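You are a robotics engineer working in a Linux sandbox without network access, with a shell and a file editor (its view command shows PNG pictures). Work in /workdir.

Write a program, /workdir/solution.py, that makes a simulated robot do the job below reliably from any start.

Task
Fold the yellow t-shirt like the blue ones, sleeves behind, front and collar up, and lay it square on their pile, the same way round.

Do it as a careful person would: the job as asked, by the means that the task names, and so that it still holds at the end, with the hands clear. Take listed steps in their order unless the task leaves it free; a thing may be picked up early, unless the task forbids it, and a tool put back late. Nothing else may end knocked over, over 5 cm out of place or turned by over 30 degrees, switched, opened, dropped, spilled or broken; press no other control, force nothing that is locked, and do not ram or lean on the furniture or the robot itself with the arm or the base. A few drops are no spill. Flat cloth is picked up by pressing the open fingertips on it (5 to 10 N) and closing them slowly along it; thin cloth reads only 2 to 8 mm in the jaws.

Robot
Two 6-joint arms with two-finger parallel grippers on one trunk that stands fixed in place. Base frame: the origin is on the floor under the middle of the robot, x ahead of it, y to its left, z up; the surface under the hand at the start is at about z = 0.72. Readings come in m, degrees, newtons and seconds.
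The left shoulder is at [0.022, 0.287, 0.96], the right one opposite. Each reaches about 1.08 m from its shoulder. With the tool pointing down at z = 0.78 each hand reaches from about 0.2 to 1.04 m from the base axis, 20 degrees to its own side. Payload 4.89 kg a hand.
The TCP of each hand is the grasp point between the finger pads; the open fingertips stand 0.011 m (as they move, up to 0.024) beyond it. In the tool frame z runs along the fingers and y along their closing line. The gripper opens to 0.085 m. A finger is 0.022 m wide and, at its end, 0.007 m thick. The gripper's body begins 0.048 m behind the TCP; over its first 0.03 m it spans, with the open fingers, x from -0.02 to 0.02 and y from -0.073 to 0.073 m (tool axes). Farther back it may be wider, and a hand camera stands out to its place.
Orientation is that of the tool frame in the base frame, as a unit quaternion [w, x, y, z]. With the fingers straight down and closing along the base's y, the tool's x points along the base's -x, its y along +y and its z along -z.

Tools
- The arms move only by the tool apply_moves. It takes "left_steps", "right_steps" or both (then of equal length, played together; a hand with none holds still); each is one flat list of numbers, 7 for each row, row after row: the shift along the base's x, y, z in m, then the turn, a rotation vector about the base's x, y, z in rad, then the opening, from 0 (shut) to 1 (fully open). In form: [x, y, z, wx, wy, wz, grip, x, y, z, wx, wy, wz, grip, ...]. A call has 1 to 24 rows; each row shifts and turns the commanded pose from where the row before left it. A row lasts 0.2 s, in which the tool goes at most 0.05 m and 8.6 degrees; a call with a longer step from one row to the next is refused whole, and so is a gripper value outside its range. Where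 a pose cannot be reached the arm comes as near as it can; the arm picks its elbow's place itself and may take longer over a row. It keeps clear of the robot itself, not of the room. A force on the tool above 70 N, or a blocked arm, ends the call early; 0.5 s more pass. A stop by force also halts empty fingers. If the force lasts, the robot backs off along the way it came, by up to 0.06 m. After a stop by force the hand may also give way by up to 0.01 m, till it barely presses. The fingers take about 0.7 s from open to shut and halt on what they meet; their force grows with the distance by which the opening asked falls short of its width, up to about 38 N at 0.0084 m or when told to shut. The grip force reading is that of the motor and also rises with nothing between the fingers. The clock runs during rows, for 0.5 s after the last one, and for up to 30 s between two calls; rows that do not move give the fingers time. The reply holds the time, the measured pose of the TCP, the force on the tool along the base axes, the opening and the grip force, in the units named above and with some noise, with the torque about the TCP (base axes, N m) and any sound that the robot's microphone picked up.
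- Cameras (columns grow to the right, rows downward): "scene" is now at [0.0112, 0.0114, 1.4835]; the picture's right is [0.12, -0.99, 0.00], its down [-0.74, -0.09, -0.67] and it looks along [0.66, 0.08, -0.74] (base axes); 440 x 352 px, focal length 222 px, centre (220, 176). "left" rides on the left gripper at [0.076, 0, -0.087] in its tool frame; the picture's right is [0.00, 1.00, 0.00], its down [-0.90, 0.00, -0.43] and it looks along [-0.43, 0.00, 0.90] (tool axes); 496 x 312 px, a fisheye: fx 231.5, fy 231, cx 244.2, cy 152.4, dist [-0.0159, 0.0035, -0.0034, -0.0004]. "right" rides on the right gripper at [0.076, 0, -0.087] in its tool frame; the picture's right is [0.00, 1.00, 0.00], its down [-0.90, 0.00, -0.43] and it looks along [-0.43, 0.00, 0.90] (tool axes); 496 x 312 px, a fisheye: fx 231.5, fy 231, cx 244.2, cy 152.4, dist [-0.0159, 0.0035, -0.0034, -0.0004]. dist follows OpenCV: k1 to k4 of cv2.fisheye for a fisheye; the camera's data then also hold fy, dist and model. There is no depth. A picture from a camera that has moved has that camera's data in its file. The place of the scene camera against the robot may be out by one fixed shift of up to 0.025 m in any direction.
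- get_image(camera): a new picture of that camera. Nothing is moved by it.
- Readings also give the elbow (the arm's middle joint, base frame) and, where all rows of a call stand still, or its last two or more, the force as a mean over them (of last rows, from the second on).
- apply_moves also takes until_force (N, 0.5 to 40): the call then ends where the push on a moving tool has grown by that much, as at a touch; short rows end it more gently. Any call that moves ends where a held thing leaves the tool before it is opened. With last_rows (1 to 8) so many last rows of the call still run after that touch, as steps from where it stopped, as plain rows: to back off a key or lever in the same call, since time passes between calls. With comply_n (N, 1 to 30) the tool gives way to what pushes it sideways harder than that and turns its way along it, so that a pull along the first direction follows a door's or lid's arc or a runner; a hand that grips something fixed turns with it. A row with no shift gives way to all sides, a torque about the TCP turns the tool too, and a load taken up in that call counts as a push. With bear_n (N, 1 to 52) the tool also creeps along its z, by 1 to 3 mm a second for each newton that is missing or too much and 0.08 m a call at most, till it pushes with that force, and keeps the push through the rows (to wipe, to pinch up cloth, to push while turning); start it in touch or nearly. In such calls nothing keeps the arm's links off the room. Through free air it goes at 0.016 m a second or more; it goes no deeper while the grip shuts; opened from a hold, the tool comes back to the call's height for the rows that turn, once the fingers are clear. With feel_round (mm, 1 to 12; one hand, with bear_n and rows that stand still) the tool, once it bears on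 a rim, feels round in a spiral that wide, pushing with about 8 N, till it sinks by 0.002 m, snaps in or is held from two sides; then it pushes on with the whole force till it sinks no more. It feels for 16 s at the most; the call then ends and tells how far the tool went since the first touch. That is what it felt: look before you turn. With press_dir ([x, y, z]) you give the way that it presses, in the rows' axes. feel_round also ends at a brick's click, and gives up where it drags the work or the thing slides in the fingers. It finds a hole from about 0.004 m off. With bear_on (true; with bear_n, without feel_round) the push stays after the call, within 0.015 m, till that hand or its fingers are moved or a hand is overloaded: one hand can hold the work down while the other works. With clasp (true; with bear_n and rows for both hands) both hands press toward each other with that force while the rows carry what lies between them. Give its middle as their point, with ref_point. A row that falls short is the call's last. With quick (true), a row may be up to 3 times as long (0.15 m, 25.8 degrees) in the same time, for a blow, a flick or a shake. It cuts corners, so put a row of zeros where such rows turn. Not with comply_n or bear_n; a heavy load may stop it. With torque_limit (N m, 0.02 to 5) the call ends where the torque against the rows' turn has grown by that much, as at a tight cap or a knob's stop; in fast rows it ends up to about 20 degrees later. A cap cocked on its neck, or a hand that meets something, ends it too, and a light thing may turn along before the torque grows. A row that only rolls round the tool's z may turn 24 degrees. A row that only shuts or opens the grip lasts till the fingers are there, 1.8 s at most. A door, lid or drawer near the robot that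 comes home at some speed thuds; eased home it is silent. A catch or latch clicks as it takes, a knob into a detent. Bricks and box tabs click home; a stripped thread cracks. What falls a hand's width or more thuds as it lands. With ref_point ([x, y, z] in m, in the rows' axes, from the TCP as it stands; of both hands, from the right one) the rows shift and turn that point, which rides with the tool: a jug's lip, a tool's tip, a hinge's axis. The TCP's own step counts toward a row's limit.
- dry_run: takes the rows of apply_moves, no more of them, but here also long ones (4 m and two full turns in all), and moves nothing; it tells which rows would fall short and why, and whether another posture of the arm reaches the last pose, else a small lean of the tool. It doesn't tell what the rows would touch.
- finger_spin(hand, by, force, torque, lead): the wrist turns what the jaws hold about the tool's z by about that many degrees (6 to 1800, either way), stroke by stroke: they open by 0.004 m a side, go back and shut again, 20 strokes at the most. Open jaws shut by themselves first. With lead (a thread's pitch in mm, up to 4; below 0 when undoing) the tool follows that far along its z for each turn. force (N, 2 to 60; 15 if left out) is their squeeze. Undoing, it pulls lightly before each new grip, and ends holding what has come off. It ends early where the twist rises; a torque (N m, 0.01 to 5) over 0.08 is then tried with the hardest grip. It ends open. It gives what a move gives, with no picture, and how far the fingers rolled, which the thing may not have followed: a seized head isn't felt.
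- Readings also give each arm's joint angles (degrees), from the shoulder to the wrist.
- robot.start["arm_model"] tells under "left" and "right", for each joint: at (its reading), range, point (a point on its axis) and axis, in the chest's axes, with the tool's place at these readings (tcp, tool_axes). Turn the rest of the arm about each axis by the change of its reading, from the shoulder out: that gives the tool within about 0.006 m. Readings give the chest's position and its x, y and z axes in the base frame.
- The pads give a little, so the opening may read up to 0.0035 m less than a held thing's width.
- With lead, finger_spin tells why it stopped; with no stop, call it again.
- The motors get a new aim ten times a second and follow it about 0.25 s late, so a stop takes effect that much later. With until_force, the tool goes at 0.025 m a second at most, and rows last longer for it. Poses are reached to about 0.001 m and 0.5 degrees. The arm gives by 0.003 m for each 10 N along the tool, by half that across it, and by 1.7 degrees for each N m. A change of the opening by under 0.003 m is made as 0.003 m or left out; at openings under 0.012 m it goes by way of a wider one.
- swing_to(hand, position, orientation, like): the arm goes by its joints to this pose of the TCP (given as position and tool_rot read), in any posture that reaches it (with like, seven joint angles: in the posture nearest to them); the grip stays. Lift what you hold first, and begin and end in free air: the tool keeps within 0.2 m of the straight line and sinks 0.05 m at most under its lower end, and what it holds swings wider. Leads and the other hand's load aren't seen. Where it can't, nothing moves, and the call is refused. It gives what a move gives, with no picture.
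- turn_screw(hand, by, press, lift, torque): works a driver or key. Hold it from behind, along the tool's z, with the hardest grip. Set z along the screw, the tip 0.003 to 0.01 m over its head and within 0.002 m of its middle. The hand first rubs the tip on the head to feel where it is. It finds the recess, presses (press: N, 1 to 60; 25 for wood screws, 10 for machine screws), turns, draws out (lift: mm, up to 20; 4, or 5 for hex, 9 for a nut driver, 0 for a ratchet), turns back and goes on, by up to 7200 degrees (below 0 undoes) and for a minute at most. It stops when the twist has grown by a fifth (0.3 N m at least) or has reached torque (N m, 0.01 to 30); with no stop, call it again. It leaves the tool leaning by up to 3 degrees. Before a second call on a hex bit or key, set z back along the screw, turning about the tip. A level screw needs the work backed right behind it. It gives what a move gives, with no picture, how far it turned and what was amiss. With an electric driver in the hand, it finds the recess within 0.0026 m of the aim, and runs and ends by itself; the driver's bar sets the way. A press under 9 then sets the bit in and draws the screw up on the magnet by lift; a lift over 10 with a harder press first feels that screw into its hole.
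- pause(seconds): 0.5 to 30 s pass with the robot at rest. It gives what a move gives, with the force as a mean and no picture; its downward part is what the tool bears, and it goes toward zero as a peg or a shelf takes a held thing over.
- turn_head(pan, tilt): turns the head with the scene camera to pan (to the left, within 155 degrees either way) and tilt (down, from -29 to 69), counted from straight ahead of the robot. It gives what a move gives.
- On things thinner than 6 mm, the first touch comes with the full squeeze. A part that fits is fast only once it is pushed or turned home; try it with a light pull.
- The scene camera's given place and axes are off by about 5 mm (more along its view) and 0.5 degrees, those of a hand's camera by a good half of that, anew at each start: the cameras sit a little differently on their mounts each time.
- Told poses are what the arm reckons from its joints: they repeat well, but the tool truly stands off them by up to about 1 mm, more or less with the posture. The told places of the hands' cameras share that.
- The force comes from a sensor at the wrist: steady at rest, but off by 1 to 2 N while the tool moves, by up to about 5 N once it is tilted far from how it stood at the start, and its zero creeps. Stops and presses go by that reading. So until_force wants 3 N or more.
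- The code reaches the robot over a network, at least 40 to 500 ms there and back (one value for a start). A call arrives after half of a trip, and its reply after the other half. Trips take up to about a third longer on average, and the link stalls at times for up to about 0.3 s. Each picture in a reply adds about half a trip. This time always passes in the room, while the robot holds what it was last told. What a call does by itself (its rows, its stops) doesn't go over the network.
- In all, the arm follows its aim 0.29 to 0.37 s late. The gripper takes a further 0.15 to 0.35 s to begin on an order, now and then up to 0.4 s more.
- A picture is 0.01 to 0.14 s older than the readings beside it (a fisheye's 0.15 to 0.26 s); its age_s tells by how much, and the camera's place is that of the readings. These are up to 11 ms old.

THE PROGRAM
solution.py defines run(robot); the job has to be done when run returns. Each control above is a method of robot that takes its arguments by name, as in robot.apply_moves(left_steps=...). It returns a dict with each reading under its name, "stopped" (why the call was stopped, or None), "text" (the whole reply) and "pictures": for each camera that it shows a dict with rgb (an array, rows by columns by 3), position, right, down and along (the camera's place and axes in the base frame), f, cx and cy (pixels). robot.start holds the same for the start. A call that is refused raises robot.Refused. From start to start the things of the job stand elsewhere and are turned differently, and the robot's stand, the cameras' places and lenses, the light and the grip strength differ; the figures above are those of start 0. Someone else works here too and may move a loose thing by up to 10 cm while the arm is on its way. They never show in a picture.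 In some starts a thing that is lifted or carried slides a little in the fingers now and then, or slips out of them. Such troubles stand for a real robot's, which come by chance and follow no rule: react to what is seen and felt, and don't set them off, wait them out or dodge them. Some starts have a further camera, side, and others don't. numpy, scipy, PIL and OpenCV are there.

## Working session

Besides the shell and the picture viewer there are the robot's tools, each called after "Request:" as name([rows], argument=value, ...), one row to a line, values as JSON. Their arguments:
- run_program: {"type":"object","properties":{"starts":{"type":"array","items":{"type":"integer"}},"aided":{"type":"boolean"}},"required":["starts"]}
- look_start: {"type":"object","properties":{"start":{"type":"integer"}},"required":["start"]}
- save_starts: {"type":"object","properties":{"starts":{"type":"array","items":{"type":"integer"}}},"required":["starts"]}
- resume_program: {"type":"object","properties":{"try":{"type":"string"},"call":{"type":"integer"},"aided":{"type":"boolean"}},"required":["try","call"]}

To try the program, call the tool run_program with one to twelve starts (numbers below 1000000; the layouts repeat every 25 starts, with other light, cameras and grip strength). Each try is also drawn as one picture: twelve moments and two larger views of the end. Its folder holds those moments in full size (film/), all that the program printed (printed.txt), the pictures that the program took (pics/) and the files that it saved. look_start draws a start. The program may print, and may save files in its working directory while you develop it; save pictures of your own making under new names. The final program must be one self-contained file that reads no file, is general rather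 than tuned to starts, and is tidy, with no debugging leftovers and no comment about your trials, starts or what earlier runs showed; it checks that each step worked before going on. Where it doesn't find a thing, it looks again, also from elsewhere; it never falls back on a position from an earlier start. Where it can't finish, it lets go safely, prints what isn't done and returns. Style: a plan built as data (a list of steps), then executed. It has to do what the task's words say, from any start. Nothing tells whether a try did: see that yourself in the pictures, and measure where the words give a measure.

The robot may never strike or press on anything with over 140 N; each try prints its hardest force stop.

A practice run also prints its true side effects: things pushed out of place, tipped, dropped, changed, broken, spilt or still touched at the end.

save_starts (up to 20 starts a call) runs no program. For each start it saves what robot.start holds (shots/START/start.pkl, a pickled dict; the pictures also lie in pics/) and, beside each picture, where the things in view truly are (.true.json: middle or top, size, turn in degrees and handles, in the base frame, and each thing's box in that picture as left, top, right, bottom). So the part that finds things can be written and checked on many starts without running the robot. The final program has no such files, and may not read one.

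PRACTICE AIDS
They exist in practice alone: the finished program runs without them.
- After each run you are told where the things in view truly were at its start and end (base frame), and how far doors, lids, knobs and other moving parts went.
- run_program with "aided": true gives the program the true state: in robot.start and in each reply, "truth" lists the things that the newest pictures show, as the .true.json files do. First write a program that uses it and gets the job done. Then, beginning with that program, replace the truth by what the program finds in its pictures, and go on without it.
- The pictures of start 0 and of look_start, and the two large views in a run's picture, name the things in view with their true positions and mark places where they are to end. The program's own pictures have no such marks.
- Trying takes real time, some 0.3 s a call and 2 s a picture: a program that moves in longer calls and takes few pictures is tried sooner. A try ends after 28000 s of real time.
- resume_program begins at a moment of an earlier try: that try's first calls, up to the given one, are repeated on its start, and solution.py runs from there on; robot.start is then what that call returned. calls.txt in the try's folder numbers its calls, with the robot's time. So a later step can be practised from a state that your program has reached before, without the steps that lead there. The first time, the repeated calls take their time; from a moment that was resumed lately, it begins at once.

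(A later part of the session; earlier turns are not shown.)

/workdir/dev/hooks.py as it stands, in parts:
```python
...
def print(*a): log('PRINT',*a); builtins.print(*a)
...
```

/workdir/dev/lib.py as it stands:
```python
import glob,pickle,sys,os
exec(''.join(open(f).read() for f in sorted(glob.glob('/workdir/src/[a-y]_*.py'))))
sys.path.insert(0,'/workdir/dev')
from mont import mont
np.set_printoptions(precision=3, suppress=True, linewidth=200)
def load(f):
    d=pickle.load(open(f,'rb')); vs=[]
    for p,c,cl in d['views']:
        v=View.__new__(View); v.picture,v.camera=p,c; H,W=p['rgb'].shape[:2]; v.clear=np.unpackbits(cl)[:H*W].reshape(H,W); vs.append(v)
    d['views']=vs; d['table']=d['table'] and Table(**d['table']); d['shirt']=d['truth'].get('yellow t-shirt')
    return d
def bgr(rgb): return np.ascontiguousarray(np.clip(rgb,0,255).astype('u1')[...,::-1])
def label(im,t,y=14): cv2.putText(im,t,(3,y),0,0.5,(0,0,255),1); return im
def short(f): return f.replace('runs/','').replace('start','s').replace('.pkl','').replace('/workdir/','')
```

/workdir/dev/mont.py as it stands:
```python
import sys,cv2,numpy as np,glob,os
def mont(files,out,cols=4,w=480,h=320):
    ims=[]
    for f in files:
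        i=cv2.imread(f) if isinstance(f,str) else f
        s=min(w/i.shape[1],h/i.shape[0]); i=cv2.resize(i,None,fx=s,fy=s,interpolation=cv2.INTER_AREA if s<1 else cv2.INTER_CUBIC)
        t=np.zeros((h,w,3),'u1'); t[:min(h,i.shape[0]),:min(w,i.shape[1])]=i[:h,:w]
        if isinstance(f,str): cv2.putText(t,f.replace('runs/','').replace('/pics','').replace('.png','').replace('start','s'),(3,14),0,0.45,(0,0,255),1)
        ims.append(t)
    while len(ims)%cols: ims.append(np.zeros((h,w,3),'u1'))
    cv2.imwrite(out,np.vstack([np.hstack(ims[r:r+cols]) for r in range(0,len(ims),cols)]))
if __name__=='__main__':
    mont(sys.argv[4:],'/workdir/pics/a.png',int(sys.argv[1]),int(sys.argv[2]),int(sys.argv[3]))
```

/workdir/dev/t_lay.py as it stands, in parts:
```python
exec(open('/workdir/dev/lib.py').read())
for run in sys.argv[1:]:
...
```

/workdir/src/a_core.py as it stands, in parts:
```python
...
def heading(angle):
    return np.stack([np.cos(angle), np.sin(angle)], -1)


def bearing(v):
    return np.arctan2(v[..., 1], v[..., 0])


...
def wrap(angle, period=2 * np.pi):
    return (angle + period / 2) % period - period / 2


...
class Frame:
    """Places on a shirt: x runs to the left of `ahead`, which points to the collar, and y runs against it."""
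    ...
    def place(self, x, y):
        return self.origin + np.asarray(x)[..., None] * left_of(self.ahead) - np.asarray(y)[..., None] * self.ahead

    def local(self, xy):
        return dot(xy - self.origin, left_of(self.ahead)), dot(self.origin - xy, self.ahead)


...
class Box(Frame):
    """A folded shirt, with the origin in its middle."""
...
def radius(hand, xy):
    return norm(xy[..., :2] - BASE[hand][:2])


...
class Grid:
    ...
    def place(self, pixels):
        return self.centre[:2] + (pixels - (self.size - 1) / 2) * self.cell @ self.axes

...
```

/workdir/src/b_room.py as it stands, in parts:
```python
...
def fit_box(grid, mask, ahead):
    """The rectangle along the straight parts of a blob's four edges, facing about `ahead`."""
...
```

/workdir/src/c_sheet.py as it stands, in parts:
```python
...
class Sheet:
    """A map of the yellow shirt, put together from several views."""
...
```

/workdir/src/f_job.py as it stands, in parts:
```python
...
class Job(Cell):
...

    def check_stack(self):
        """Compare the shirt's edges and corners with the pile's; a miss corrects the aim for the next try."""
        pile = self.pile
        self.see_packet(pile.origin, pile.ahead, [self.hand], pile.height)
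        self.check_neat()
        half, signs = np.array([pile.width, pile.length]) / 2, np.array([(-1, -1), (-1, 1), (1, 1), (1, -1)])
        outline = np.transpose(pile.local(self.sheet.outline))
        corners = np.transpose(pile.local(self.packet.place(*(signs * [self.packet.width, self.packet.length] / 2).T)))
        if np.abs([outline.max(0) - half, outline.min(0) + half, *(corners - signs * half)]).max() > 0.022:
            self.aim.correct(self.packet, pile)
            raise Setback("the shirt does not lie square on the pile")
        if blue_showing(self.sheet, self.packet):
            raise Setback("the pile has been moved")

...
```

```bash
cd /workdir && cat src/b_room.py src/d_skills.py
```

```text
# ---------------------------------------------------------------- finding the table

@dataclass
class Table:
    """A rectangle: `inward` points away from the robot; the limits are along it and along its left."""
    inward: np.ndarray
    near: float
    far: float
    right: float
    left: float

    def margin(self, xy):
        """How far points lie inside the table's edge."""
        a, b = dot(xy, self.inward), dot(xy, left_of(self.inward))
        return np.minimum(np.minimum(a - self.near, self.far - a), np.minimum(b - self.right, self.left - b))

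    def headroom(self, xy):
        """How high a hand may go; over the back of the table it stays low, to keep the wrist under any wall shelf."""
        return np.interp(dot(xy, self.inward) - self.near, [0.37, 0.41], [0.7, 0.38])


def extra_blue(rgb, valid):
    """Blueness over that of the grey surroundings, which takes out the camera's colour cast."""
    blue = blueness(rgb)
    return (blue - np.median(blue[valid])) * valid if valid.any() else np.zeros_like(blue)


def find_yellow(views):
    """Where the largest yellow thing lies, roughly; None if there is none."""
    grid = Grid(np.array([0.55, 0.0]), 1.1, 0.008)
    votes, seen = np.zeros((2, grid.size, grid.size))
    for view in views:
        rgb, valid = view.flattened(grid, 0.02)
        votes += valid & (yellowness(rgb) > 0.4)
        seen += valid
    blob = largest_blob(opened((votes >= 0.6 * np.maximum(seen, 1)) & (norm(grid.xy) < 1.25), 3))
    return grid.xy[blob].mean(0) if blob.sum() * grid.cell ** 2 > 0.004 else None


def find_table(views, inside):
    """The table's edges are the straight lines round a point on it that all views put in the same place."""
    grid = Grid(inside, 1.2, 0.005)
    slopes = []
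    for view in views:
        rgb, valid = view.flattened(grid, 0.0)
        things = opened((yellowness(rgb) > 0.4) | (extra_blue(rgb, valid & (norm(grid.xy - inside) < 0.4)) > 0.12), 3)
        things |= valid & (blueness(rgb) > np.median(blueness(rgb)[valid]) + 0.2) if valid.any() else False
        valid = ndimage.binary_erosion(valid, iterations=4) & ~ndimage.binary_dilation(things, iterations=8)
        shade = np.log(cv2.GaussianBlur(rgb, (0, 0), 1.2) + 10)
        shade = shade + 3 * (shade - shade.mean(-1, keepdims=True))
        gradient = np.stack([cv2.Sobel(shade, cv2.CV_32F, 1, 0), cv2.Sobel(shade, cv2.CV_32F, 0, 1)], -1)
        gradient = gradient @ grid.axes.astype(np.float32)
        gradient /= np.sqrt((gradient ** 2).sum((2, 3), keepdims=True)) + 0.25
        slopes.append((gradient[..., 0] * valid[..., None], gradient[..., 1] * valid[..., None], valid.astype(np.float32)))

    def evidence(normal, offsets, spread):
        xy = inside + offsets[:, None, None] * normal + spread[:, None] * left_of(normal)
        u, v = np.moveaxis(grid.pixel(xy).astype(np.float32), -1, 0)
        total, weight = np.zeros(len(offsets)), np.full(len(offsets), 0.3 * len(spread))
        for layers in slopes:
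            gx, gy, valid = (cv2.remap(layer, u, v, cv2.INTER_LINEAR) for layer in layers)
            count = valid.sum(1)
            total += np.sqrt(count * norm((gx * normal[0] + gy * normal[1]).sum(1)))
            weight += count
        return (total / weight) ** 2

    def first_line(normal, spread):
        offsets = np.arange(0.2, 1.1, 0.005)
        strength = evidence(normal, offsets, spread)
        peaks = (strength == ndimage.maximum_filter1d(strength, 7)) & (strength > max(0.1, 0.55 * strength.max()))
        return offsets[peaks.argmax()] if peaks.any() else None

    offsets, spread = np.arange(0.05, 0.45, 0.005), np.arange(-0.6, 0.6, 0.01)
    angles = bearing(inside) + np.radians(np.arange(-50, 50, 0.7))
    strength = np.array([evidence(-heading(angle), offsets, spread) for angle in angles])
    i, j = np.unravel_index(strength.argmax(), strength.shape)
    if strength[i, j] < 0.1:
        return None
    inward, near = heading(angles[i]), offsets[j]
    depth = np.arange(0.02 - near, 0.6 - near, 0.01)
    far = first_line(inward, spread)
    left, right = first_line(left_of(inward), -depth), first_line(-left_of(inward), depth)
    a, b = inside @ inward, inside @ left_of(inward)
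    return Table(inward, a - near, a + (far or 0.6 - near), b - (right or 0.55), b + (left or 0.55))


# ---------------------------------------------------------------- finding the pile

# What a folded shirt has beyond the straight edges of its top: its rounded sides and the points of its collar.
ROUNDING, COLLAR_OVERHANG = 0.008, 0.013


def find_blue(views, table):
    """Where the largest blue thing on the table lies, roughly; None if there is none."""
    grid = Grid(np.array([0.55, 0.0]), 1.2, 0.008)
    on_table = table.margin(grid.xy) > 0.02
    votes, seen = np.zeros((2, grid.size, grid.size))
    for view in views:
        rgb, valid = view.flattened(grid, 0.03)
        votes += extra_blue(rgb, valid & on_table) > 0.15
        seen += valid
    blob = largest_blob(opened(votes >= 0.6 * np.maximum(seen, 1), 5))
    return grid.xy[blob].mean(0) if blob.sum() * grid.cell ** 2 > 0.008 else None


def fit_box(grid, mask, ahead):
    """The rectangle along the straight parts of a blob's four edges, facing about `ahead`."""
    points = grid.xy[mask]
    angle = np.radians(cv2.minAreaRect((points * 1000).astype(np.float32))[2])
    frame = Frame(points.mean(0), heading(bearing(ahead) + wrap(angle - bearing(ahead), np.pi / 2)))
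    stations, steps = np.linspace(-0.065, 0.065, 14), np.arange(0, 0.3, 0.001)

    def edge(way):
        probes = frame.origin + stations[:, None, None] * left_of(way) + steps[:, None] * way
        return grid.sample(mask, probes).sum(1) * 0.001

    def slant(reach):
        return np.median((reach[7:] - reach[:7]) / (stations[7] - stations[0]))

    def edges():
        return [edge(heading(bearing(frame.ahead) + quarter * np.pi / 2)) for quarter in range(4)]

    frame.ahead = heading(bearing(frame.ahead) - np.mean([slant(reach) for reach in edges()]))
    top, left, bottom, right = (np.median(reach) for reach in edges())
    return Box(frame.place((left - right) / 2, (bottom - top) / 2), frame.ahead, left + right, top + bottom)


def pile_height(views, centre):
    """The height at which two views of the pile's top agree best."""
    grid = Grid(centre, 0.17, 0.002)

    def agreement(height):
        (a, seen_a), (b, seen_b) = (view.flattened(grid, height) for view in views)
        a, b = (blurred(np.log(over(rgb[..., 0], 0) + 10), 1) for rgb in (a, b))
        both = ndimage.binary_erosion(seen_a & seen_b, iterations=8)
        a, b = (np.tanh(30 * (shade - blurred(shade, 3)))[both] for shade in (a, b))
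        return a @ b / np.sqrt((a @ a) * (b @ b) + 1e-9)

    return max(np.arange(0.015, 0.1, 0.003), key=agreement)


def measure_pile(view, centre, height, table):
    """The top shirt of the pile, whose collar is its end with the most dark lines; None unless it is all in view."""
    grid = Grid(centre, 0.26, 0.002)
    (rgb, valid), (foot, _) = view.flattened(grid, height), view.flattened(grid, 0.3 * height)
    bare = valid & (table.margin(grid.xy) > 0.02) & (norm(grid.xy - centre) > 0.16) & (yellowness(rgb) < 0.3)
    if bare.sum() < 500:
        return None
    blue, low_blue = (blurred(blueness(colours * 150 / np.median(rgb[bare], 0)), 1) for colours in (rgb, foot))
    level = max(0.5 * np.percentile(blue[norm(grid.xy - centre) < 0.1], 75), 0.08)
    mask = ndimage.binary_fill_holes(largest_blob(opened((blue > level) & (low_blue > level) & valid, 5)))
    if mask.sum() * grid.cell ** 2 < 0.02 or not valid[ndimage.binary_dilation(mask, iterations=2)].all():
        return None
    box = fit_box(grid, mask, table.inward)
    box = box if box.length > box.width else fit_box(grid, mask, left_of(box.ahead))
    x, y = np.meshgrid(np.linspace(-0.05, 0.05, 30), np.linspace(0.03, 0.085, 20))
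    lines = np.abs(dark_lines(rgb, mask))
    ends = [grid.sample(lines, box.place(x, sign * y)).mean() for sign in (-1, 1)]
    ahead = box.ahead * np.sign(ends[0] - ends[1])
    return Box(box.origin + COLLAR_OVERHANG / 2 * ahead, ahead, box.width + ROUNDING,
               box.length + COLLAR_OVERHANG + ROUNDING / 4, height)


# ---------------------------------------------------------------- handling cloth

WIPE, SHAKE = 0.035, 0.1


@dataclass
class Grip:
    """A pinch at an edge: one finger stands `bite` inside it, the other comes in from `outside` of it.

    The fingers lean inward by `rake`; the cloth is up to `top` high; the hand is going to turn by `turn`."""
    edge: np.ndarray
    inward: np.ndarray
    bite: float = 0.03
    rake: float = 0.07
    top: float = 0.015
    outside: float = 0.012
    turn: float = 0.0
    force: float = 4.5

    @property
    def spot(self):
        return self.edge + self.bite * self.inward


def pinch_effort(hand, edge, inward):
    """Far out the fingers must lean, which is bad where they then point out of the cloth."""
    return effort(hand, edge) + 5 * over(lean_needed(hand, edge), 0) * over(-dot(outward(hand, edge), inward), 0)


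def room_at(xy, table, pile):
    """The distance to the table's edge or the pile."""
    return np.minimum(table.margin(xy), pile.distance(xy) - 0.025)


def pair_up(grips):
    """Give one of two grips to each hand."""
    options = [dict(zip(HANDS, order)) for order in (grips, grips[::-1])]
    return min(options, key=lambda option: pair_effort({hand: grip.edge for hand, grip in option.items()}))


def touching(xy, height, yaw, tilt, opening):
    """The pose whose lowest fingertip edge is at this height, with the fingertips round `xy`."""
    along, aside = abs(tilt @ left_of(heading(yaw))), abs(tilt @ heading(yaw))
    lift = opening / 2 * np.sin(along) + 0.011 * np.sin(aside)
    return Pose(at(xy, height + lift) + tips_short(opening) * finger_axis(tilt), yaw, tilt, opening)


class Pinch:
    """The poses by which a hand takes a grip, closing as nearly across the edge as its reach allows."""

    def __init__(self, hand, grip, splay):
        turn, extra, aside = (values.ravel() for values in np.meshgrid(
            np.radians(np.arange(-90, 91, 10)), np.arange(0, 0.45, 0.05), np.linspace(-0.72, 0.72, 49)))
        closing = heading(bearing(grip.inward) + turn)
        tilts = (grip.rake * np.cos(turn) + extra)[:, None] * closing + aside[:, None] * left_of(closing)
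        short = sum(strain(hand, at(xy, 0.01), tilts) for xy in (grip.edge, grip.spot))
        crowding = over(norm(splay), tilts @ unit(splay))
        best = (turn ** 2 + 3 * extra ** 2 + aside ** 2 + 1000 * short + 30 * crowding).argmin()
        if short[best] > 0.005:
            raise Setback(f"the cloth is out of the {hand} hand's reach")
        squareness = np.cos(turn[best])
        self.tilt, self.width = tilts[best], max(grip.bite + grip.outside * squareness, 0.024)
        self.yaw = easy_yaw(hand, grip.edge, closing[best], grip.turn)
        depth = (grip.bite - grip.outside) / 2 * squareness ** 2 + 0.55 * grip.bite * (1 - squareness ** 2)
        self.start = grip.edge + depth * grip.inward
        self.travel = self.width / 2 * squareness * closing[best]

    def pose(self, height, share_open=1.0):
        return touching(self.start + (1 - share_open) * self.travel, height, self.yaw, self.tilt, share_open * self.width)


@dataclass
class Throw:
    """Where a held edge is folded to, how high it lies there and how far it is wiped flat."""
    target: np.ndarray
    height: float
    wipe: float = WIPE


@dataclass
class Lay:
    """Cloth that hangs `hang` long is let down while the hands go `run` along `way`, their middle ending at `end`.

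    `offsets` puts each holding hand to the left of that way."""
    end: np.ndarray
    way: np.ndarray
    run: float
    hang: float
    offsets: dict
    splay: float = 0.0
    cost: float = 0.0

    def spots(self, before_end=0.0):
        return {hand: self.end - before_end * self.way + offset * left_of(self.way) for hand, offset in self.offsets.items()}


class Cell:
    """The robot at its table: looking, pinching, folding over, laying down and sliding."""

    def __init__(self, robot):
        self.robot, self.arms = robot, Arms(robot)
        self.table = self.pile = self.sheet = None
        self.pending = []

    # ---- moving about and looking

    def travel(self, goals, after=()):
        """Go through the air; hands that have just let go draw back first."""
        before, self.pending = self.pending, []
        try:
            self.arms.travel(goals, before, after)
        except Setback:
            if self.arms.reading["stopped"]:
                raise
            self.arms.part()
            self.arms.travel(goals, after=after)

    def shoot(self, *cameras):
        return [View(self.robot.get_image(camera=camera)["pictures"][camera], camera, self.arms.reading)
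                for camera in cameras]

    @staticmethod
    def viewpoint(hand, target, height, aside):
        """A pose with the target in the free part of the hand's picture, `aside` to the hand's own side of it."""
        way = outward(hand, target)
        for lean in np.radians([-8, -3, -14, 2, -20, 7, 12, 17, 22, 27, 32, 38, 45]):
            pose = Pose(np.zeros(3), float(bearing(way)), lean * way, FULL_OPEN)
            eye = target - height * np.tan(lean + 0.26) * way + SIDE[hand] * aside * left_of(way)
            pose.position = at(eye, height) - pose.rotation().apply([0.076, 0, -0.087 - SHUT_TIPS])
            if radius(hand, pose.position) > 0.33 and strain(hand, pose.position, pose.tilt) == 0:
                return pose
        return None

    def look(self, target, hands, height, aside=0.0):
        """Views of a place on the table from these hands; an empty hand that does not look gives way."""
        idle = {hand: resting_pose(hand, target) for hand in HANDS if self.is_free(hand)}
        for aside in np.arange(aside + 0.1 * (len(hands) - 1), 0.45, 0.03):
            looking = {hand: pose for hand in hands if (pose := self.viewpoint(hand, target, height, aside))}
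            if gap_along({hand: [pose] for hand, pose in {**self.arms.pose, **idle, **looking}.items()}) > 0.04:
                break
        self.travel({**idle, **looking}, after=[{hand: {} for hand in idle}] * 2)
        return self.shoot(*looking)

    def is_free(self, hand):
        return self.arms.pose[hand].opening > 0 or any(hand in point for point in self.pending)

    def see(self, target, hands=HANDS, height=0.48, level=0.004):
        """Map the shirt, which is expected at the target, looking again at what is hidden of it."""
        views = self.look(target, hands, height)
        self.sheet = Sheet(views, target, self.table, level)
        for _ in range(2):
            if len(self.sheet.hidden) < 8 or not all(map(self.is_free, HANDS)):
                break
            spot = self.sheet.hidden[norm(self.sheet.hidden - self.sheet.centre).argmax()]
            views += self.look(spot, [self.best_hand(spot)], height)
< truncated lines 319-333 >
...edges = grip.edge + np.arange(0, 0.08, 0.002)[:, None] * grip.inward
        outer, inner = edges - grip.outside * grip.inward, edges + grip.bite * grip.inward
        beside = np.minimum(self.pile.distance(outer), self.pile.distance(inner)) - 0.03
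        margins = np.minimum(self.table.margin(outer), np.maximum(beside, -self.pile.distance(inner)))
        return replace(grip, edge=edges[np.minimum(margins, 0.006).argmax()])

    def plan_pinches(self, grips, least_splay):
        """The pinches for these grips, and the poses of a hand that is holding on, with the arms clear of each other."""
        holding = {hand: self.arms.pose[hand] for hand in HANDS if hand not in grips and not self.is_free(hand)}
        spots = {hand: grips[hand].edge if hand in grips else self.arms.pose[hand].position[:2] for hand in HANDS}
        for splays in (pair for pair in SPLAY_PAIRS if min(pair.values()) >= least_splay):
            pinches = {hand: Pinch(hand, grip, splays[hand] * splay_way(hand, spots)) for hand, grip in grips.items()}
            others = {hand: splayed(hand, pose, splays[hand], spots) for hand, pose in holding.items()}
            track = {**{hand: [pose] * 2 for hand, pose in others.items()},
                     **{hand: [pinch.pose(0.03), pinch.pose(0.0, 0.0)] for hand, pinch in pinches.items()}}
            if len(track) == 1 or gap_along(track).min() > ARM_GAP - 0.004:
                return pinches, others
        raise Setback("the arms are in each other's way")

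    def can_pinch(self, grips):
        with suppress(Setback):
            return bool(self.plan_pinches(grips, 0.0))
        return False

    def pinch(self, grips, least_splay=0.0):
        """Press the open fingertips on the cloth and close them along it; a hand that misses tries once more."""
        for _ in range(2):
            grips = {hand: self.unhindered(grip) for hand, grip in grips.items()}
            self.squeeze(grips, *self.plan_pinches(grips, least_splay))
            grips = {hand: replace(grip, bite=grip.bite + 0.018, outside=0.015, force=6.0)
                     for hand, grip in grips.items() if not self.arms.holds(hand)}
            if not grips:
                return
            self.let_go(grips)
        raise Setback("the fingers caught no cloth")

    def squeeze(self, grips, pinches, others):
        arms = self.arms
        if any(norm(pose.tilt - arms.pose[hand].tilt) > 0.05 for hand, pose in others.items()):
            arms.move({hand: vars(pose) for hand, pose in others.items()})
        tops = {hand: grip.top + self.pile.height * (self.pile.distance(grip.spot) < 0.03) for hand, grip in grips.items()}
        goals = {OTHER[hand]: resting_pose(OTHER[hand], grip.edge) for hand, grip in grips.items()
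                 if self.is_free(OTHER[hand])}
        goals.update({hand: pinch.pose(tops[hand] + 0.06) for hand, pinch in pinches.items()})
        self.travel(goals, after=[{}, {**{hand: vars(pinch.pose(tops[hand])) for hand, pinch in pinches.items()}, "step": 0.032}])
        levels = {}
        for hand, pinch in pinches.items():
            arms.move({hand: vars(pinch.pose(-0.005))}, step=0.02, until_force=grips[hand].force)
            levels[hand] = arms.position(hand)[2] - pinch.pose(0.0).position[2] - 0.00045 * grips[hand].force
        arms.move(*({hand: vars(pinch.pose(levels[hand], share)) for hand, pinch in pinches.items()}
                    for share in (0.8, 0.6, 0.4, 0.3, 0.0)))
        if any(arms.reading[hand + "_opening"] > 0.016 for hand in pinches):
            arms.reading = self.robot.pause(seconds=0.5)

    def let_go(self, hands, wipes=None):
        """Open these hands and draw them up, first wiping the held edge flat by `wipes`; done with the next travel."""
        def drawn(share, lift):
            return {hand: dict(position=self.arms.pose[hand].position + [*(share * wipes[hand] if wipes else (0, 0)), lift])
                    for hand in hands}
        self.pending = [{hand: dict(opening=0.03) for hand in hands}] * 2 + [
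            {**drawn(1.0, 0.004), "step": 0.036}, {**drawn(1.3, 0.075), "step": 0.04}]

    def check_hold(self, hands):
        if not all(map(self.arms.holds, hands)):
            raise Setback("the cloth slipped out of the fingers")

    def release_all(self):
        """Lower whatever is held to the table, let go of it and lift the hands."""
        arms = self.arms
        if not self.pending:
            high = {hand: dict(position=at(arms.pose[hand].position[:2], 0.08)) for hand in HANDS
                    if arms.holds(hand) and arms.pose[hand].position[2] > TABLE_Z + 0.09}
            if high:
                with suppress(Setback):
                    arms.move(high)
            self.let_go([hand for hand in HANDS if arms.pose[hand].opening == 0 or arms.pose[hand].position[2] < TABLE_Z + 0.15])
        before, self.pending = self.pending, []
        if before[0]:
            try:
                arms.move(*before)
            except Setback:
                arms.part()

    # ---- folding over

    def fold_over(self, throws, arch):
        """Carry the held edge over on arcs, set it down from above and leave it there."""
        begin = dict(self.arms.pose)
        runs = {hand: throw.target - begin[hand].position[:2] for hand, throw in throws.items()}

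        def on_arc(hand, share):
            pose, way, throw = begin[hand], unit(runs[hand]), throws[hand]
            xy = pose.position[:2] + (0.25 * (1 - np.cos(np.pi * share)) + 0.5 * share) * runs[hand]
            height = arch * norm(runs[hand]) * np.sin(np.pi * share) + (throw.height + 0.02) * share + 0.005
            return replace(pose, position=at(xy, height), tilt=pose.tilt - share * (pose.tilt @ way + 0.38) * way)

        count = max(5, int(max(map(norm, runs.values())) / 0.03))
        track = {hand: [on_arc(hand, (i + 1) / count) for i in range(count)] for hand in throws}
        track = kept_apart(track) if len(throws) == 2 else track
        self.arms.move(*({hand: vars(track[hand][i]) for hand in throws} for i in range(count)),
                       {**{hand: dict(position=at(throw.target, throw.height)) for hand, throw in throws.items()}, "step": 0.013})
        self.check_hold(throws)
        self.let_go(throws, {hand: throw.wipe * unit(runs[hand]) for hand, throw in throws.items()})

    # ---- laying down what hangs from the hands

    def plan_lay(self, offsets, hang, breadth, wish, near):
        """The best lay for cloth that spreads `breadth` to each side; `wish` adds its own cost for ends and ways."""
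        spots = Grid(np.array([0.6, 0.0]), 0.9, 0.025).xy
        usable = self.table.margin(spots) > 0.03
        for hand, offset in offsets.items():
            usable &= radius(hand, spots) < 1.04 + abs(offset)
        ways = heading(np.radians(np.arange(0, 360, 6)))
        ends, ways = np.repeat(spots[usable], len(ways), 0), np.tile(ways, (usable.sum(), 1))

        def hands_cost(lay, back, height):
            spots = lay.spots(back)
            cost = pair_effort(spots, height) if len(spots) == 2 else sum(effort(*item, height) for item in spots.items())
            return cost + 1000 * sum(over(height + SHAKE, self.table.headroom(xy)) for xy in spots.values())

        cost = hands_cost(Lay(ends, ways, hang, hang, offsets), 0.0, 0.0)
        half = max(map(abs, offsets.values())) + 0.02
        for along in np.linspace(0, 1, 4):
            width = half + min(1.0, 1.5 * along) * (breadth - half)
            cloth = np.array([ends - along * hang * ways + side * width * left_of(ways) for side in np.linspace(-1, 1, 5)])
            room = self.room(cloth).min(0)
            cost += 18 * over(0.02, room) + 0.75 * over(0.07, room) + 40 * over(0.0, self.pile.distance(cloth).min(0))
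        keep = cost < cost.min() + 2.5
        ends, ways = ends[keep], ways[keep]
        cost = cost[keep] + wish(ends, ways) + 0.3 * norm(ends - hang / 2 * ways - near)
        runs = hang * np.array([1.12, 1.0, 0.88])
        costs = np.array([cost + 8 * (runs[0] - run) + 0.3 * hands_cost(Lay(ends, ways, run, hang, offsets), run, hang + 0.04)
                          for run in runs])
        for index in np.argsort(costs, None)[:300]:
            i, j = np.unravel_index(index, costs.shape)
            lay = Lay(ends[j], ways[j], runs[i], hang, offsets, cost=costs[i, j])
            if len(offsets) == 2:
                lay.splay = max(splay_needed(lay.spots(back), height)
                                for back, height in ((-0.05, 0.05), (0.0, 0.02), (lay.run, hang + 0.04)))
            if lay.splay < 1:
                return lay
        raise Setback("there is no room to lay the shirt down")

    def turn_for(self, lay, spots):
        """How far hands that hold at these spots turn on their way to a lay."""
        if len(spots) == 2:
            before, after = (wrap(bearing(pair["left"] - pair["right"]) - np.pi / 2) for pair in (spots, lay.spots()))
            return after - before
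        hand, = spots
        liked = mid_yaw(hand, lay.spots(lay.run / 2)[hand])
        return liked + wrap(bearing(lay.way) + np.pi / 2 - liked, np.pi) - self.arms.pose[hand].yaw

    def hoist(self, lay):
        """Lift the held cloth clear of the table and carry it to where the lay begins."""
        begin = {hand: self.arms.pose[hand] for hand in lay.offsets}
        spots, goals = {hand: pose.position[:2] for hand, pose in begin.items()}, lay.spots(lay.run)
        middle, goal = (np.mean(list(points.values()), 0) for points in (spots, goals))
        turn, top = self.turn_for(lay, spots), lay.hang + 0.04
        splay = max(lay.splay, min(splay_needed(spots, 0.03), 0.36)) if len(spots) == 2 else 0.0

        def holding(centre, height, share):
            point = {}
            for hand, pose in begin.items():
                arm = spots[hand] - middle
                out = heading(bearing(arm) + share * turn)
                span = (1 - share) * norm(arm) + share * abs(lay.offsets[hand])
                point[hand] = dict(position=at(centre + span * out, height), yaw=pose.yaw + share * turn,
                                   tilt=-(splay + share * (lay.splay - splay)) * out)
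            return point

        def cramped(hand, xy):
            return effort(hand, xy, top) > 0.7 or self.table.headroom(xy) < top

        rise = middle + 0.7 * (self.sheet.centre - middle)
        while norm(rise - goal) > 0.02 and any(cramped(hand, rise + spots[hand] - middle) for hand in spots):
            rise = rise + 0.1 * (goal - rise)
        aside = {hand: vars(max((resting_pose(hand, xy) for xy in (rise, goal, lay.end)), key=lambda pose: SIDE[hand] * pose.yaw))
                 for hand in HANDS if hand not in begin}
        self.arms.move({**holding(rise, 0.85 * top, 0.0), **aside},
                       *(holding(rise + share * (goal - rise), top, share) for share in (0.25, 0.5, 0.75, 1.0)))

    def pull_taut(self, lay):
        """Draw the hands apart till the cloth between them pulls."""
        arms = self.arms
        away = {hand: np.sign(offset) * np.append(left_of(lay.way), 0) for hand, offset in lay.offsets.items()}
        arms.move({hand: dict(position=arms.position(hand) + 0.05 * away[hand]) for hand in HANDS}, step=0.005, until_force=3.5)
        half = norm(arms.position("left") - arms.position("right")) / 2 - 0.005
        return replace(lay, offsets={hand: np.sign(offset) * half for hand, offset in lay.offsets.items()})

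    def shake(self, hands):
        tops = {hand: self.arms.pose[hand].position for hand in hands}
        self.arms.move(*({hand: dict(position=top + [0, 0, lift]) for hand, top in tops.items()}
                         for lift in (SHAKE, 0, SHAKE, 0, 0)), step=0.13)

    def lay_down(self, lay, low=0.012):
        """Let the cloth down from its lower end on, with the fingers trailing."""
        def holding(back, height, trail):
            return {hand: dict(position=at(xy, height),
                               tilt=-trail * lay.way - lay.splay * np.sign(lay.offsets[hand]) * left_of(lay.way))
                    for hand, xy in lay.spots(back).items()}
        self.arms.move(holding(lay.run, min(lay.run, lay.hang), 0.0),
                       holding(over(lay.run, lay.hang) + 0.03, low + 0.025, 0.3),
                       {**holding(0.0, low, 0.35), "step": 0.025}, step=0.02 + 0.055 * lay.hang)

    # ---- sliding folded shirts

    def slide(self, hand, spot, stops):
        """Press lightly on the shirt at a spot and take that spot through the stops, each a (place, turn)."""
        arms, width, (end, turn) = self.arms, 0.075, stops[-1]
        yaw = easy_yaw(hand, end, left_of(outward(hand, end)), -turn) - turn

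        def resting(xy, height, turn):
            facing = heading(yaw + turn)
            cosine = facing @ outward(hand, xy)
            lean = over(lean_needed(hand, xy, 0.01) * 1.1, 0) * np.sign(cosine) / max(abs(cosine), 0.8)
            return touching(xy, height, yaw + turn, lean * facing, width)

        self.travel({hand: resting(spot, 0.09, 0.0), OTHER[hand]: resting_pose(OTHER[hand], spot)},
                    after=[{}, {hand: vars(resting(spot, 0.026, 0.0)), "step": 0.033}])
        if not arms.move({hand: vars(resting(spot, -0.005, 0.0))}, step=0.02, until_force=4.5):
            raise Setback("the fingers did not find the folded shirt")
        level = arms.position(hand)[2] - resting(spot, 0.0, 0.0).position[2]
        waypoints = []
        for (a, first), (b, last) in zip([(spot, 0.0), *stops], stops):
            count = int(max(norm(b - a) / 0.028, abs(last - first) / 0.12)) + 1
            waypoints += [{hand: vars(resting(a + share * (b - a), level, first + share * (last - first)))}
                          for share in np.arange(1, count + 1) / count]
        arms.move(*waypoints)
        self.pending = [{hand: dict(position=arms.pose[hand].position + [0, 0, 0.075])}]

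    def push_pile(self, shift):
        """Push the pile so far to its left, by its lowest shirt, which carries the others along."""
        pile, way = self.pile, np.sign(shift) * left_of(self.pile.ahead)
        begin = pile.origin - (pile.width / 2 + 0.009) * way
        hand = self.best_hand(begin, begin + abs(shift) * way)
        yaw = easy_yaw(hand, begin, pile.ahead)

        def pushing(along, height):
            xy = begin + along * way
            return touching(xy, height, yaw, within_reach(hand, Pose(at(xy, 0.0), yaw, 0.25 * way, 0.0)).tilt, 0.055)

        self.travel({hand: pushing(-0.03, 0.11), OTHER[hand]: resting_pose(OTHER[hand], begin)},
                    after=[{}, {hand: vars(pushing(-0.03, 0.006)), "step": 0.03}])
        self.arms.move(*({hand: vars(pushing(along, 0.006))} for along in np.linspace(0, abs(shift), 8)), step=0.02)
        self.pending = [{hand: vars(pushing(abs(shift) - 0.025, height))} for height in (0.008, 0.13)]
        self.pile = replace(pile, origin=pile.place(shift, 0))
```

```bash
cd /workdir && cat > dev/t_tow.py <<'EOF'
exec(open('/workdir/dev/lib.py').read())
import glob,os,re
for d in sys.argv[1:]:
    fs=sorted(glob.glob(d+'/v*.pkl'))
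    for i,f in enumerate(fs):
        if 'check_stack' not in f: continue
        k=load(f); st=k['state']
        if not st['aim'] or not st['packet']: continue
        a=st['aim']; p0=Box(**{n:np.array(v) for n,v in st['packet'].items()}); m=Box(**k['pile'])
        t=k['truth']; top=max((v for n,v in t.items() if n.startswith('pile')),key=lambda v:v['centre'][2]); P=Frame(np.array(top['centre'][:2]),heading(np.radians(top['yaw']+90)))
        sh=Sheet(k['views'],k['centre'],k['table'],k['level']); b=fit_box(sh.grid,sh.mask,m.ahead); _,y=b.local(sh.outline); b=replace(b,origin=b.place(0,(y.min()+y.max())/2),length=np.ptp(y))
        s=a['side']; x0,y0=m.local(p0.origin); a0=np.degrees(wrap(bearing(p0.ahead)-bearing(m.ahead)))
        x1,y1=m.local(b.origin); a1=np.degrees(wrap(bearing(b.ahead)-bearing(m.ahead)))
        hx,hy=m.local(b.place(s*0.065,0.08))
        print(short(f)[:8],st['hand'][0],'s%+d in%.2f sl%.3f al%.3f as%.3f'%(s,a['inset'],a['slew'],a['along'],a.get('aside',0)),'| start x%+.3f y%+.3f a%+.0f w%.0f'%(s*x0,y0,s*a0,p0.width*1e3),'| end x%+3.0f y%+3.0f a%+.1f'%(s*x1*1e3,y1*1e3,s*a1),'w%.0f l%.0f'%(b.width*1e3,b.length*1e3),'| ideal slew %.3f aside %.3f along %.3f'%(a['slew']-s*np.radians(a1),a.get('aside',0)+0.065-s*hx,a['along']+0.08-hy),'r%.2f'%radius(st['hand'],m.origin))
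EOF
python3 dev/t_tow.py runs/03[6-9]_* runs/04*_* 2>&1 | sort -k3,4 -s
```

```text
           ~~^^^^^^^
KeyError: 'aim'
  File "/workdir/dev/t_tow.py", line 8, in <module>
Traceback (most recent call last):
```

```bash
cd /workdir && sed -i "s/st=k\['state'\]/st=k.get('state',{})/; s/if not st\['aim'\] or not st\['packet'\]/if not st.get('aim') or not st.get('packet')/" dev/t_tow.py; python3 dev/t_tow.py runs/03[6-9]_* runs/04*_* 2>&1 | sort -k3,4 -s
```

```text
041_s44/ r s-1 in0.00 sl0.140 al0.006 as0.005 | start x-0.161 y-0.264 a-8 w192 | end x -3 y -8 a-0.3 w201 l238 | ideal slew 0.146 aside 0.007 along 0.014 r0.67
041_s45/ r s-1 in0.00 sl0.140 al0.006 as0.005 | start x-0.167 y-0.246 a-14 w186 | end x -7 y -4 a-3.2 w189 l233 | ideal slew 0.196 aside 0.007 along 0.013 r0.76
041_s46/ r s-1 in0.00 sl0.140 al0.006 as0.005 | start x-0.243 y-0.172 a-9 w196 | end x +4 y-10 a+2.2 w200 l237 | ideal slew 0.102 aside 0.004 along 0.014 r0.78
041_s50/ r s-1 in0.00 sl0.140 al0.006 as0.005 | start x-0.158 y-0.260 a-12 w193 | end x -2 y -7 a+1.1 w198 l242 | ideal slew 0.121 aside 0.009 along 0.012 r0.73
041_s61/ r s-1 in0.00 sl0.140 al0.006 as0.005 | start x-0.246 y-0.167 a-4 w194 | end x +4 y-16 a+0.2 w198 l232 | ideal slew 0.137 aside 0.001 along 0.022 r0.84
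042_s71/ r s-1 in0.00 sl0.140 al0.011 as0.008 | start x-0.231 y-0.180 a-2 w179 | end x +4 y -6 a+0.7 w191 l226 | ideal slew 0.128 aside 0.005 along 0.016 r0.78
042_s86/ r s-1 in0.00 sl0.140 al0.011 as0.008 | start x-0.228 y-0.196 a+0 w188 | end x +2 y -1 a-0.9 w192 l232 | ideal slew 0.156 aside 0.005 along 0.013 r0.83
041_s38/ r s-1 in0.04 sl0.060 al0.012 as0.005 | start x-0.109 y-0.292 a+1 w181 | end x +3 y +1 a-1.6 w189 l242 | ideal slew 0.088 aside -0.000 along 0.013 r0.69
041_s41/ r s-1 in0.04 sl0.060 al0.012 as0.005 | start x-0.106 y-0.280 a-1 w175 | end x +3 y -4 a+0.7 w181 l232 | ideal slew 0.048 aside 0.003 along 0.015 r0.43
041_s49/ r s-1 in0.04 sl0.060 al0.012 as0.005 | start x-0.111 y-0.286 a-1 w186 | end x -2 y +0 a-1.2 w193 l236 | ideal slew 0.080 aside 0.006 along 0.013 r0.67
042_s66/ r s-1 in0.04 sl0.060 al0.015 as0.008 | start x-0.111 y-0.298 a-3 w184 | end x -4 y -2 a+2.9 w191 l250 | ideal slew 0.009 aside 0.016 along 0.013 r0.42
042_s82/ l s-1 in0.04 sl0.060 al0.015 as0.008 | start x-0.111 y-0.299 a-1 w186 | end x +5 y +2 a+3.3 w190 l225 | ideal slew 0.003 aside 0.007 along 0.009 r0.89
042_s84/ r s-1 in0.04 sl0.060 al0.015 as0.008 | start x-0.114 y-0.309 a-1 w192 | end x +2 y +0 a+3.8 w198 l257 | ideal slew -0.006 aside 0.011 along 0.010 r0.47
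043_s53/ r s-1 in0.04 sl0.060 al0.015 as0.008 | start x-0.196 y-0.240 a-5 w184 | end x+14 y -6 a+4.7 w192 l228 | ideal slew -0.022 aside 0.001 along 0.016 r0.81
043_s57/ l s-1 in0.04 sl0.060 al0.015 as0.008 | start x-0.102 y-0.290 a+4 w174 | end x+17 y +2 a+8.0 w186 l219 | ideal slew -0.080 aside 0.003 along 0.005 r0.89
043_s57/ l s-1 in0.04 sl0.060 al0.015 as0.008 | start x-0.112 y-0.279 a+2 w185 | end x+13 y -1 a+9.1 w187 l224 | ideal slew -0.099 aside 0.009 along 0.006 r0.89
043_s57/ l s-1 in0.04 sl0.060 al0.015 as0.008 | start x-0.124 y-0.275 a+4 w191 | end x+12 y -1 a+8.9 w190 l218 | ideal slew -0.096 aside 0.009 along 0.006 r0.89
043_s57/ l s-1 in0.04 sl-0.015 al0.010 as0.009 | start x-0.146 y-0.271 a+2 w193 | end x+13 y -5 a+8.0 w192 l216 | ideal slew -0.155 aside 0.008 along 0.007 r0.89
043_s59/ r s-1 in0.04 sl0.060 al0.015 as0.008 | start x-0.107 y-0.290 a-0 w185 | end x +7 y +1 a+2.9 w191 l236 | ideal slew 0.010 aside 0.005 along 0.011 r0.46
043_s66/ r s-1 in0.04 sl0.060 al0.015 as0.008 | start x-0.113 y-0.291 a+1 w192 | end x +7 y +1 a+3.1 w211 l235 | ideal slew 0.005 aside 0.006 along 0.011 r0.43
043_s78/ r s-1 in0.04 sl0.060 al0.015 as0.008 | start x-0.209 y-0.239 a-7 w198 | end x+10 y -4 a+5.5 w204 l231 | ideal slew -0.036 aside 0.006 along 0.014 r0.81
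043_s84/ r s-1 in0.04 sl0.060 al0.015 as0.008 | start x-0.119 y-0.280 a-1 w188 | end x +7 y -3 a+3.4 w193 l231 | ideal slew -0.000 aside 0.006 along 0.014 r0.47
043_s85/ l s-1 in0.04 sl0.060 al0.015 as0.008 | start x-0.149 y-0.278 a-6 w183 | end x+10 y -1 a+4.1 w193 l230 | ideal slew -0.012 aside 0.004 along 0.012 r0.88
043_s87/ l s-1 in0.04 sl0.060 al0.015 as0.008 | start x-0.218 y-0.253 a-12 w189 | end x +1 y -8 a+11.8 w175 l216 | ideal slew -0.145 aside 0.025 along 0.011 r0.90
043_s91/ r s-1 in0.04 sl0.060 al0.015 as0.008 | start x-0.098 y-0.300 a+2 w171 | end x+14 y +2 a+4.8 w173 l239 | ideal slew -0.024 aside 0.001 along 0.008 r0.43
043_s91/ r s-1 in0.04 sl0.018 al0.011 as0.004 | start x-0.127 y-0.294 a+1 w189 | end x -2 y +2 a+0.9 w185 l229 | ideal slew 0.003 aside 0.007 along 0.008 r0.43
```

```bash
cd /workdir && cat dev/sheets.py; cat dev/t_acc.py; diff -r bak/src_041 src | head -150
```

```text
exec(open('/workdir/dev/lib.py').read())
cols,w=int(sys.argv[1]),int(sys.argv[2]); ims=[]; H=int(os.environ.get('H',150))
def face(t):
    c=np.array(t['own_corners'])[:,:2]; return 'up' if sum(c[i-1,0]*c[i,1]-c[i,0]*c[i-1,1] for i in range(4))>0 else 'dn'
for f in sys.argv[3:]:
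    d=load(f)
    try: sh=Sheet(d['views'],d['centre'],d['table'],d.get('level',0.004))
    except Exception as e: print(f,e); continue
    m=(sh.points.min(0)+sh.points.max(0))/2
    c=sh.grid.pixel(m).astype(int).clip(H,sh.grid.size-H)-H; im=cv2.resize(bgr(sh.rgb[c[1]:c[1]+2*H,c[0]:c[0]+2*H]),(w,w),interpolation=cv2.INTER_CUBIC)
    t=d['shirt']
    if t and not os.environ.get('BARE'):
        for k,p in zip('12abN',t['own_corners']+[t['neck']]):
            q=((sh.grid.pixel(np.array(p[:2]))-c+.5)*w/2/H).astype(int); cv2.circle(im,tuple(q),2,(255,0,0),-1); cv2.putText(im,k,tuple(q+3),0,0.35,(255,0,0),1)
    cv2.putText(im,short(f).replace('lay_by_','')[1:]+' %s'%(t and face(t) or ''),(2,11),0,0.4,(0,0,255),1); ims.append(im)
mont(ims,'/workdir/pics/a.png',cols,w,w)
exec(open('/workdir/dev/lib.py').read())
ims=[]
for f in sys.argv[1:]:
    d=load(f); m=Box(**d['pile']); sh=Sheet(d['views'],d['centre'],d['table'],d['level']); b=fit_box(sh.grid,sh.mask,m.ahead); y=b.local(sh.outline)[1]; b=replace(b,origin=b.place(0,(y.min()+y.max())/2),length=np.ptp(y))
    top = b.place(*np.meshgrid(np.linspace(-0.07, 0.07, 30), np.linspace(-0.02, 0.09, 24)))
    blue=opened(blueness(sh.rgb)>0.2,2); out=b.distance(sh.grid.xy); o=np.sort(out[blue&(out<.1)])[::-1]
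    X,Y=m.local(sh.grid.xy); 
    print(short(f)[:14],'crease %.3f'%sh.creases(top),'fill %.3f'%(sh.area/b.width/b.length),'out %.3f'%b.distance(sh.outline).max(),'blue',(o[[10,40,100]]*1e3).round() if len(o)>100 else len(o),faults(sh,b,m))
    g=Grid(m.origin,.16,.001,m.ahead); rgb=np.stack([sh.grid.sample(sh.rgb[...,k],g.xy) for k in range(3)],-1); im=bgr(rgb)
    if not os.environ.get('BARE'): cv2.polylines(im,[np.round(g.pixel(m.place(np.array([-1,1,1,-1])*m.width/2,np.array([-1,-1,1,1])*m.length/2))).astype('i4')],True,(0,0,255),1)
    ims.append(label(im,short(f)[:14]))
while len(ims)%5: ims.append(ims[0]*0)
cv2.imwrite('/workdir/pics/a.png',np.vstack([np.hstack(ims[i:i+5]) for i in range(0,len(ims),5)]))
diff -r bak/src_041/a_core.py src/a_core.py
105c105
< LEANS = np.radians(np.concatenate([np.arange(0, 60, 0.75), -np.arange(0.75, 30, 0.75)]))
---
> LEANS = np.radians(sorted(np.arange(-30, 60, 0.75), key=abs))
diff -r bak/src_041/c_sheet.py src/c_sheet.py
79a80,84
> def front_necks(weight, depths):
>     """The front of the neckline, which lies deeper or shallower as the cloth is drawn."""
>     return {("front neck", depth): across("seam", weight, FRONT_NECK * [1, depth]) for depth in depths}
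> 
> 
82,83c87,88
<           "front neck": across("seam", 0.2, FRONT_NECK)}
< YOKE = {**COLLAR,
---
>           **front_necks(0.2, [1.0])}
> YOKE = {**COLLAR, **front_necks(0.0, [0.76, 0.88, 1.12]),
87c92
< FOLDED_NECKLINE = {**NECKLINE, **{("front neck", depth): across("seam", 0.05, FRONT_NECK * [1, depth]) for depth in (0.76, 0.88)}}
---
> FOLDED_NECKLINE = {**NECKLINE, **front_necks(0.05, [0.76, 0.88])}
diff -r bak/src_041/d_skills.py src/d_skills.py
359,360c359,360
<     def shake(self):
<         tops = {hand: self.arms.pose[hand].position for hand in HANDS}
---
>     def shake(self, hands):
>         tops = {hand: self.arms.pose[hand].position for hand in hands}
399,400d398
< 
< 
diff -r bak/src_041/e_plans.py src/e_plans.py
28a29,33
> def hem_line(sheet, shirt):
>     """How far the cloth reaches from the collar, at some places across the body."""
>     return np.array([sheet.extent(shirt.place(x, 0), -shirt.ahead) for x in (-0.09, -0.03, 0.03, 0.09)])
> 
> 
30c35
<     """The shirt's frame if its body lies spread out and smooth, else None; sleeves and corners may be turned in."""
---
>     """The shirt's frame if its body lies spread out and smooth, else None; sleeves and hem may be turned in."""
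32c37
<     panel = shirt.place(*np.meshgrid(np.linspace(-0.1, 0.1, 40), np.linspace(0.04, 0.39, 70)))
---
>     panel = shirt.place(*np.meshgrid(np.linspace(-0.1, 0.1, 40), np.linspace(0.04, 0.35, 62)))
34,36c39,42
<     ends = np.array([sheet.extent(shirt.place(x, 0), -shirt.ahead) for x in (-0.09, -0.03, 0.03, 0.09)])
<     spread = (yoke.score > 0.63 and yoke.strokes["collar"] > 0.6 and shirt.ahead @ yoke.ahead > 0.985
<               and np.abs(ends - LENGTH).max() < 0.029 and sheet.creases(panel) < 0.022 and min(reach) > HALF_WIDTH - 0.024)
---
>     hem = hem_line(sheet, shirt)
>     spread = (yoke.score > 0.63 and yoke.strokes["collar"] > 0.55 and shirt.ahead @ yoke.ahead > 0.985
>               and LENGTH - 0.048 < hem.min() and hem.max() < min(LENGTH + 0.029, hem.min() + 0.035)
>               and sheet.creases(panel) < 0.022 and min(reach) > HALF_WIDTH - 0.024)
40,43c46,51
< def shoulder_grips(yoke, by_collar):
<     """Grips on the shoulders' tips; or nearer the collar, clear of a corner of the hem that lies on a shoulder."""
<     x, y = (0.082, 0.019) if by_collar else SHOULDER
<     return pair_up([Grip(yoke.place(side * x, y), -yoke.ahead, 0.024 if by_collar else 0.03) for side in (1, -1)])
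---
> def shoulder_grips(yoke, table, covered):
>     """Grips on the shoulders' tips; or nearer the collar, if the tips may be covered or hang over the table's edge."""
>     tips, inner = ([Grip(yoke.place(side * x, y), -yoke.ahead, bite) for side in (1, -1)]
>                    for x, y, bite in ((*SHOULDER, 0.03), (0.082, 0.019, 0.024)))
>     tips_margin, inner_margin = (min(table.margin(grip.edge) for grip in grips) for grips in (tips, inner))
>     return pair_up(inner if covered or tips_margin < min(0.005, inner_margin - 0.01) else tips)
70c78
<         5 * over(np.abs(wrap(bearing(spots["left"] - spots["right"]) - np.pi / 2)), 1.92) for spots in (edges, ends))
---
>         15 * over(np.abs(wrap(bearing(spots["left"] - spots["right"]) - np.pi / 2)), 1.92) for spots in (edges, ends))
149c157
<     aside: float = 0.005
---
>     aside: float = 0.008
diff -r bak/src_041/f_job.py src/f_job.py
13c13
<         self.aims = [Aim(side, *style) for side in (1, -1) for style in ((0.04, 0.06, 0.012), (0.0, 0.14, 0.006))]
---
>         self.aims = [Aim(side, *style) for side in (1, -1) for style in ((0.04, 0.06, 0.015), (0.0, 0.14, 0.011))]
89c89
<             if self.shirt and not face_up(yoke) and self.awkwardness(self.shirt) < (8.0 if holds[-1] else 3.0):
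---
>             if self.shirt and not face_up(yoke) and self.awkwardness(self.shirt) < (10.5 if holds[-1] else 3.0):
92c92
<             ends = {"shoulders": free and shoulder_grips(yoke, "shoulders" in holds and self.sheet.area < 0.09),
---
>             ends = {"shoulders": free and shoulder_grips(yoke, self.table, "shoulders" in holds and self.sheet.area < 0.09),
94c94,95
<             ends = {end: grips for end, grips in ends.items() if grips and can_take(grips) and holds[-2:] != [end, end]}
---
>             ends = {end: grips for end, grips in ends.items()
>                     if grips and can_take(grips) and holds[-2:] != [end, end] and None in holds[-6:]}
114c115,117
<             return self.awkwardness(Frame(ends + drop * ways, ways) if collar_first else Frame(ends - (LENGTH - drop) * ways, -ways))
---
>             shirt = Frame(ends + drop * ways, ways) if collar_first else Frame(ends - (LENGTH - drop) * ways, -ways)
>             return self.awkwardness(shirt) + 30 * sum(over(spare, self.table.margin(shirt.place(side * x, y))) for side in (1, -1)
>                                                       for x, y, spare in ((HALF_WIDTH, LENGTH, 0.03), (*CUFF, 0.01)))
120c123
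<             self.shake()
---
>             self.shake(HANDS)
133c136
<     def trail(self, origin, hang, wish):
---
>     def trail(self, origin, hang, wish, shake):
138a142,143
>         if shake:
>             self.shake([hand])
146,147c151,153
<         Each repeat begins at another side of the shirt."""
<         origin = self.sheet.centre + 0.2 * (repeats > 0) * heading(bearing(self.table.inward) + 2.4 * (repeats - 1))
---
>         A repeat begins at one of the near tips, which hung free the last time, and shakes the shirt out."""
>         centre = self.sheet.centre
>         origin = centre + 0.3 * (repeats > 0) * heading(bearing(centre) + 0.5 * np.sin(2.4 * (repeats - 1)))
150c156
<                 *(effort(either, lows + 0.05 * outward(either, lows)) for either in HANDS)))
---
>                 *(effort(either, lows + 0.05 * outward(either, lows)) for either in HANDS)), repeats > 0)
155c161
<             {hand: ends, OTHER[hand]: lows + 0.06 * outward(OTHER[hand], lows)}))
---
>             {hand: ends, OTHER[hand]: lows + 0.06 * outward(OTHER[hand], lows)}), repeats > 0)
186,187c192,195
<         corner = next((y for y in np.arange(SIDE_END[1], 0.34, -0.01)
<                        if side_reach(self.sheet, shirt, side, y + 0.01) > side_reach(self.sheet, shirt, side, WAIST) - 0.012), 0.34)
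---
>         length = min(hem_line(self.sheet, shirt).mean(), LENGTH)
>         corner = next((y for y in np.arange(length - 0.035, 0.34, -0.01)
>                        if side_reach(self.sheet, shirt, side, y + 0.01) > side_reach(self.sheet, shirt, side, WAIST) - 0.012
>                        and self.table.margin(shirt.place(side * HALF_WIDTH, y)) > 0.01), 0.34)
209c217
<             fold({lone_hand: corner - 0.02}, 0.002)
---
>             fold({lone_hand: min(corner, 0.375)}, 0.002)
213c221
<         edge = np.array([side_reach(self.sheet, self.shirt, side, y) for y in np.arange(0.06, 0.41, 0.02)])
---
>         edge = np.array([side_reach(self.sheet, self.shirt, side, y) for y in np.arange(0.06, length - 0.025, 0.02)])
220c228
<         low, high = (middle_at(self.sheet, shirt, ys) for ys in ((0.36, 0.38, 0.4), (0.06, 0.1, 0.14, 0.18)))
---
>         low, high = (middle_at(self.sheet, shirt, ys) for ys in ((0.34, 0.36, 0.38), (0.06, 0.1, 0.14, 0.18)))
224c232
<         self.fold_over({hand: Throw(shirt.place(x + high - low, 2 * self.pile.length + 0.009 - lag - y), 0.025)
---
>         self.fold_over({hand: Throw(shirt.place(x + high - low, 2 * self.pile.length + 0.004 - lag - y), 0.025)
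```

```bash
cd /workdir && L=""; for s in 53 57 59 66 78 84 85 87 91; do r=runs/043_start$s; c=$(ls $r/v*check_stack.pkl | head -1); n=$(basename $c | cut -c2-3); p=$(printf "%02d" $((10#$n-1))); L="$L $(ls $r/v${p}_*.pkl) $c"; done; H=190 python3 dev/sheets.py 6 250 $L; ls -la pics/*.png | tail -3
```

```text
-rw-r--r-- 1 agent agent 2634343 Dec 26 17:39 pics/m1.png
-rw-r--r-- 1 agent agent 2683767 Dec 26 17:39 pics/m2.png
-rw-r--r-- 1 agent agent 1683252 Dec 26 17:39 pics/m3.png
```

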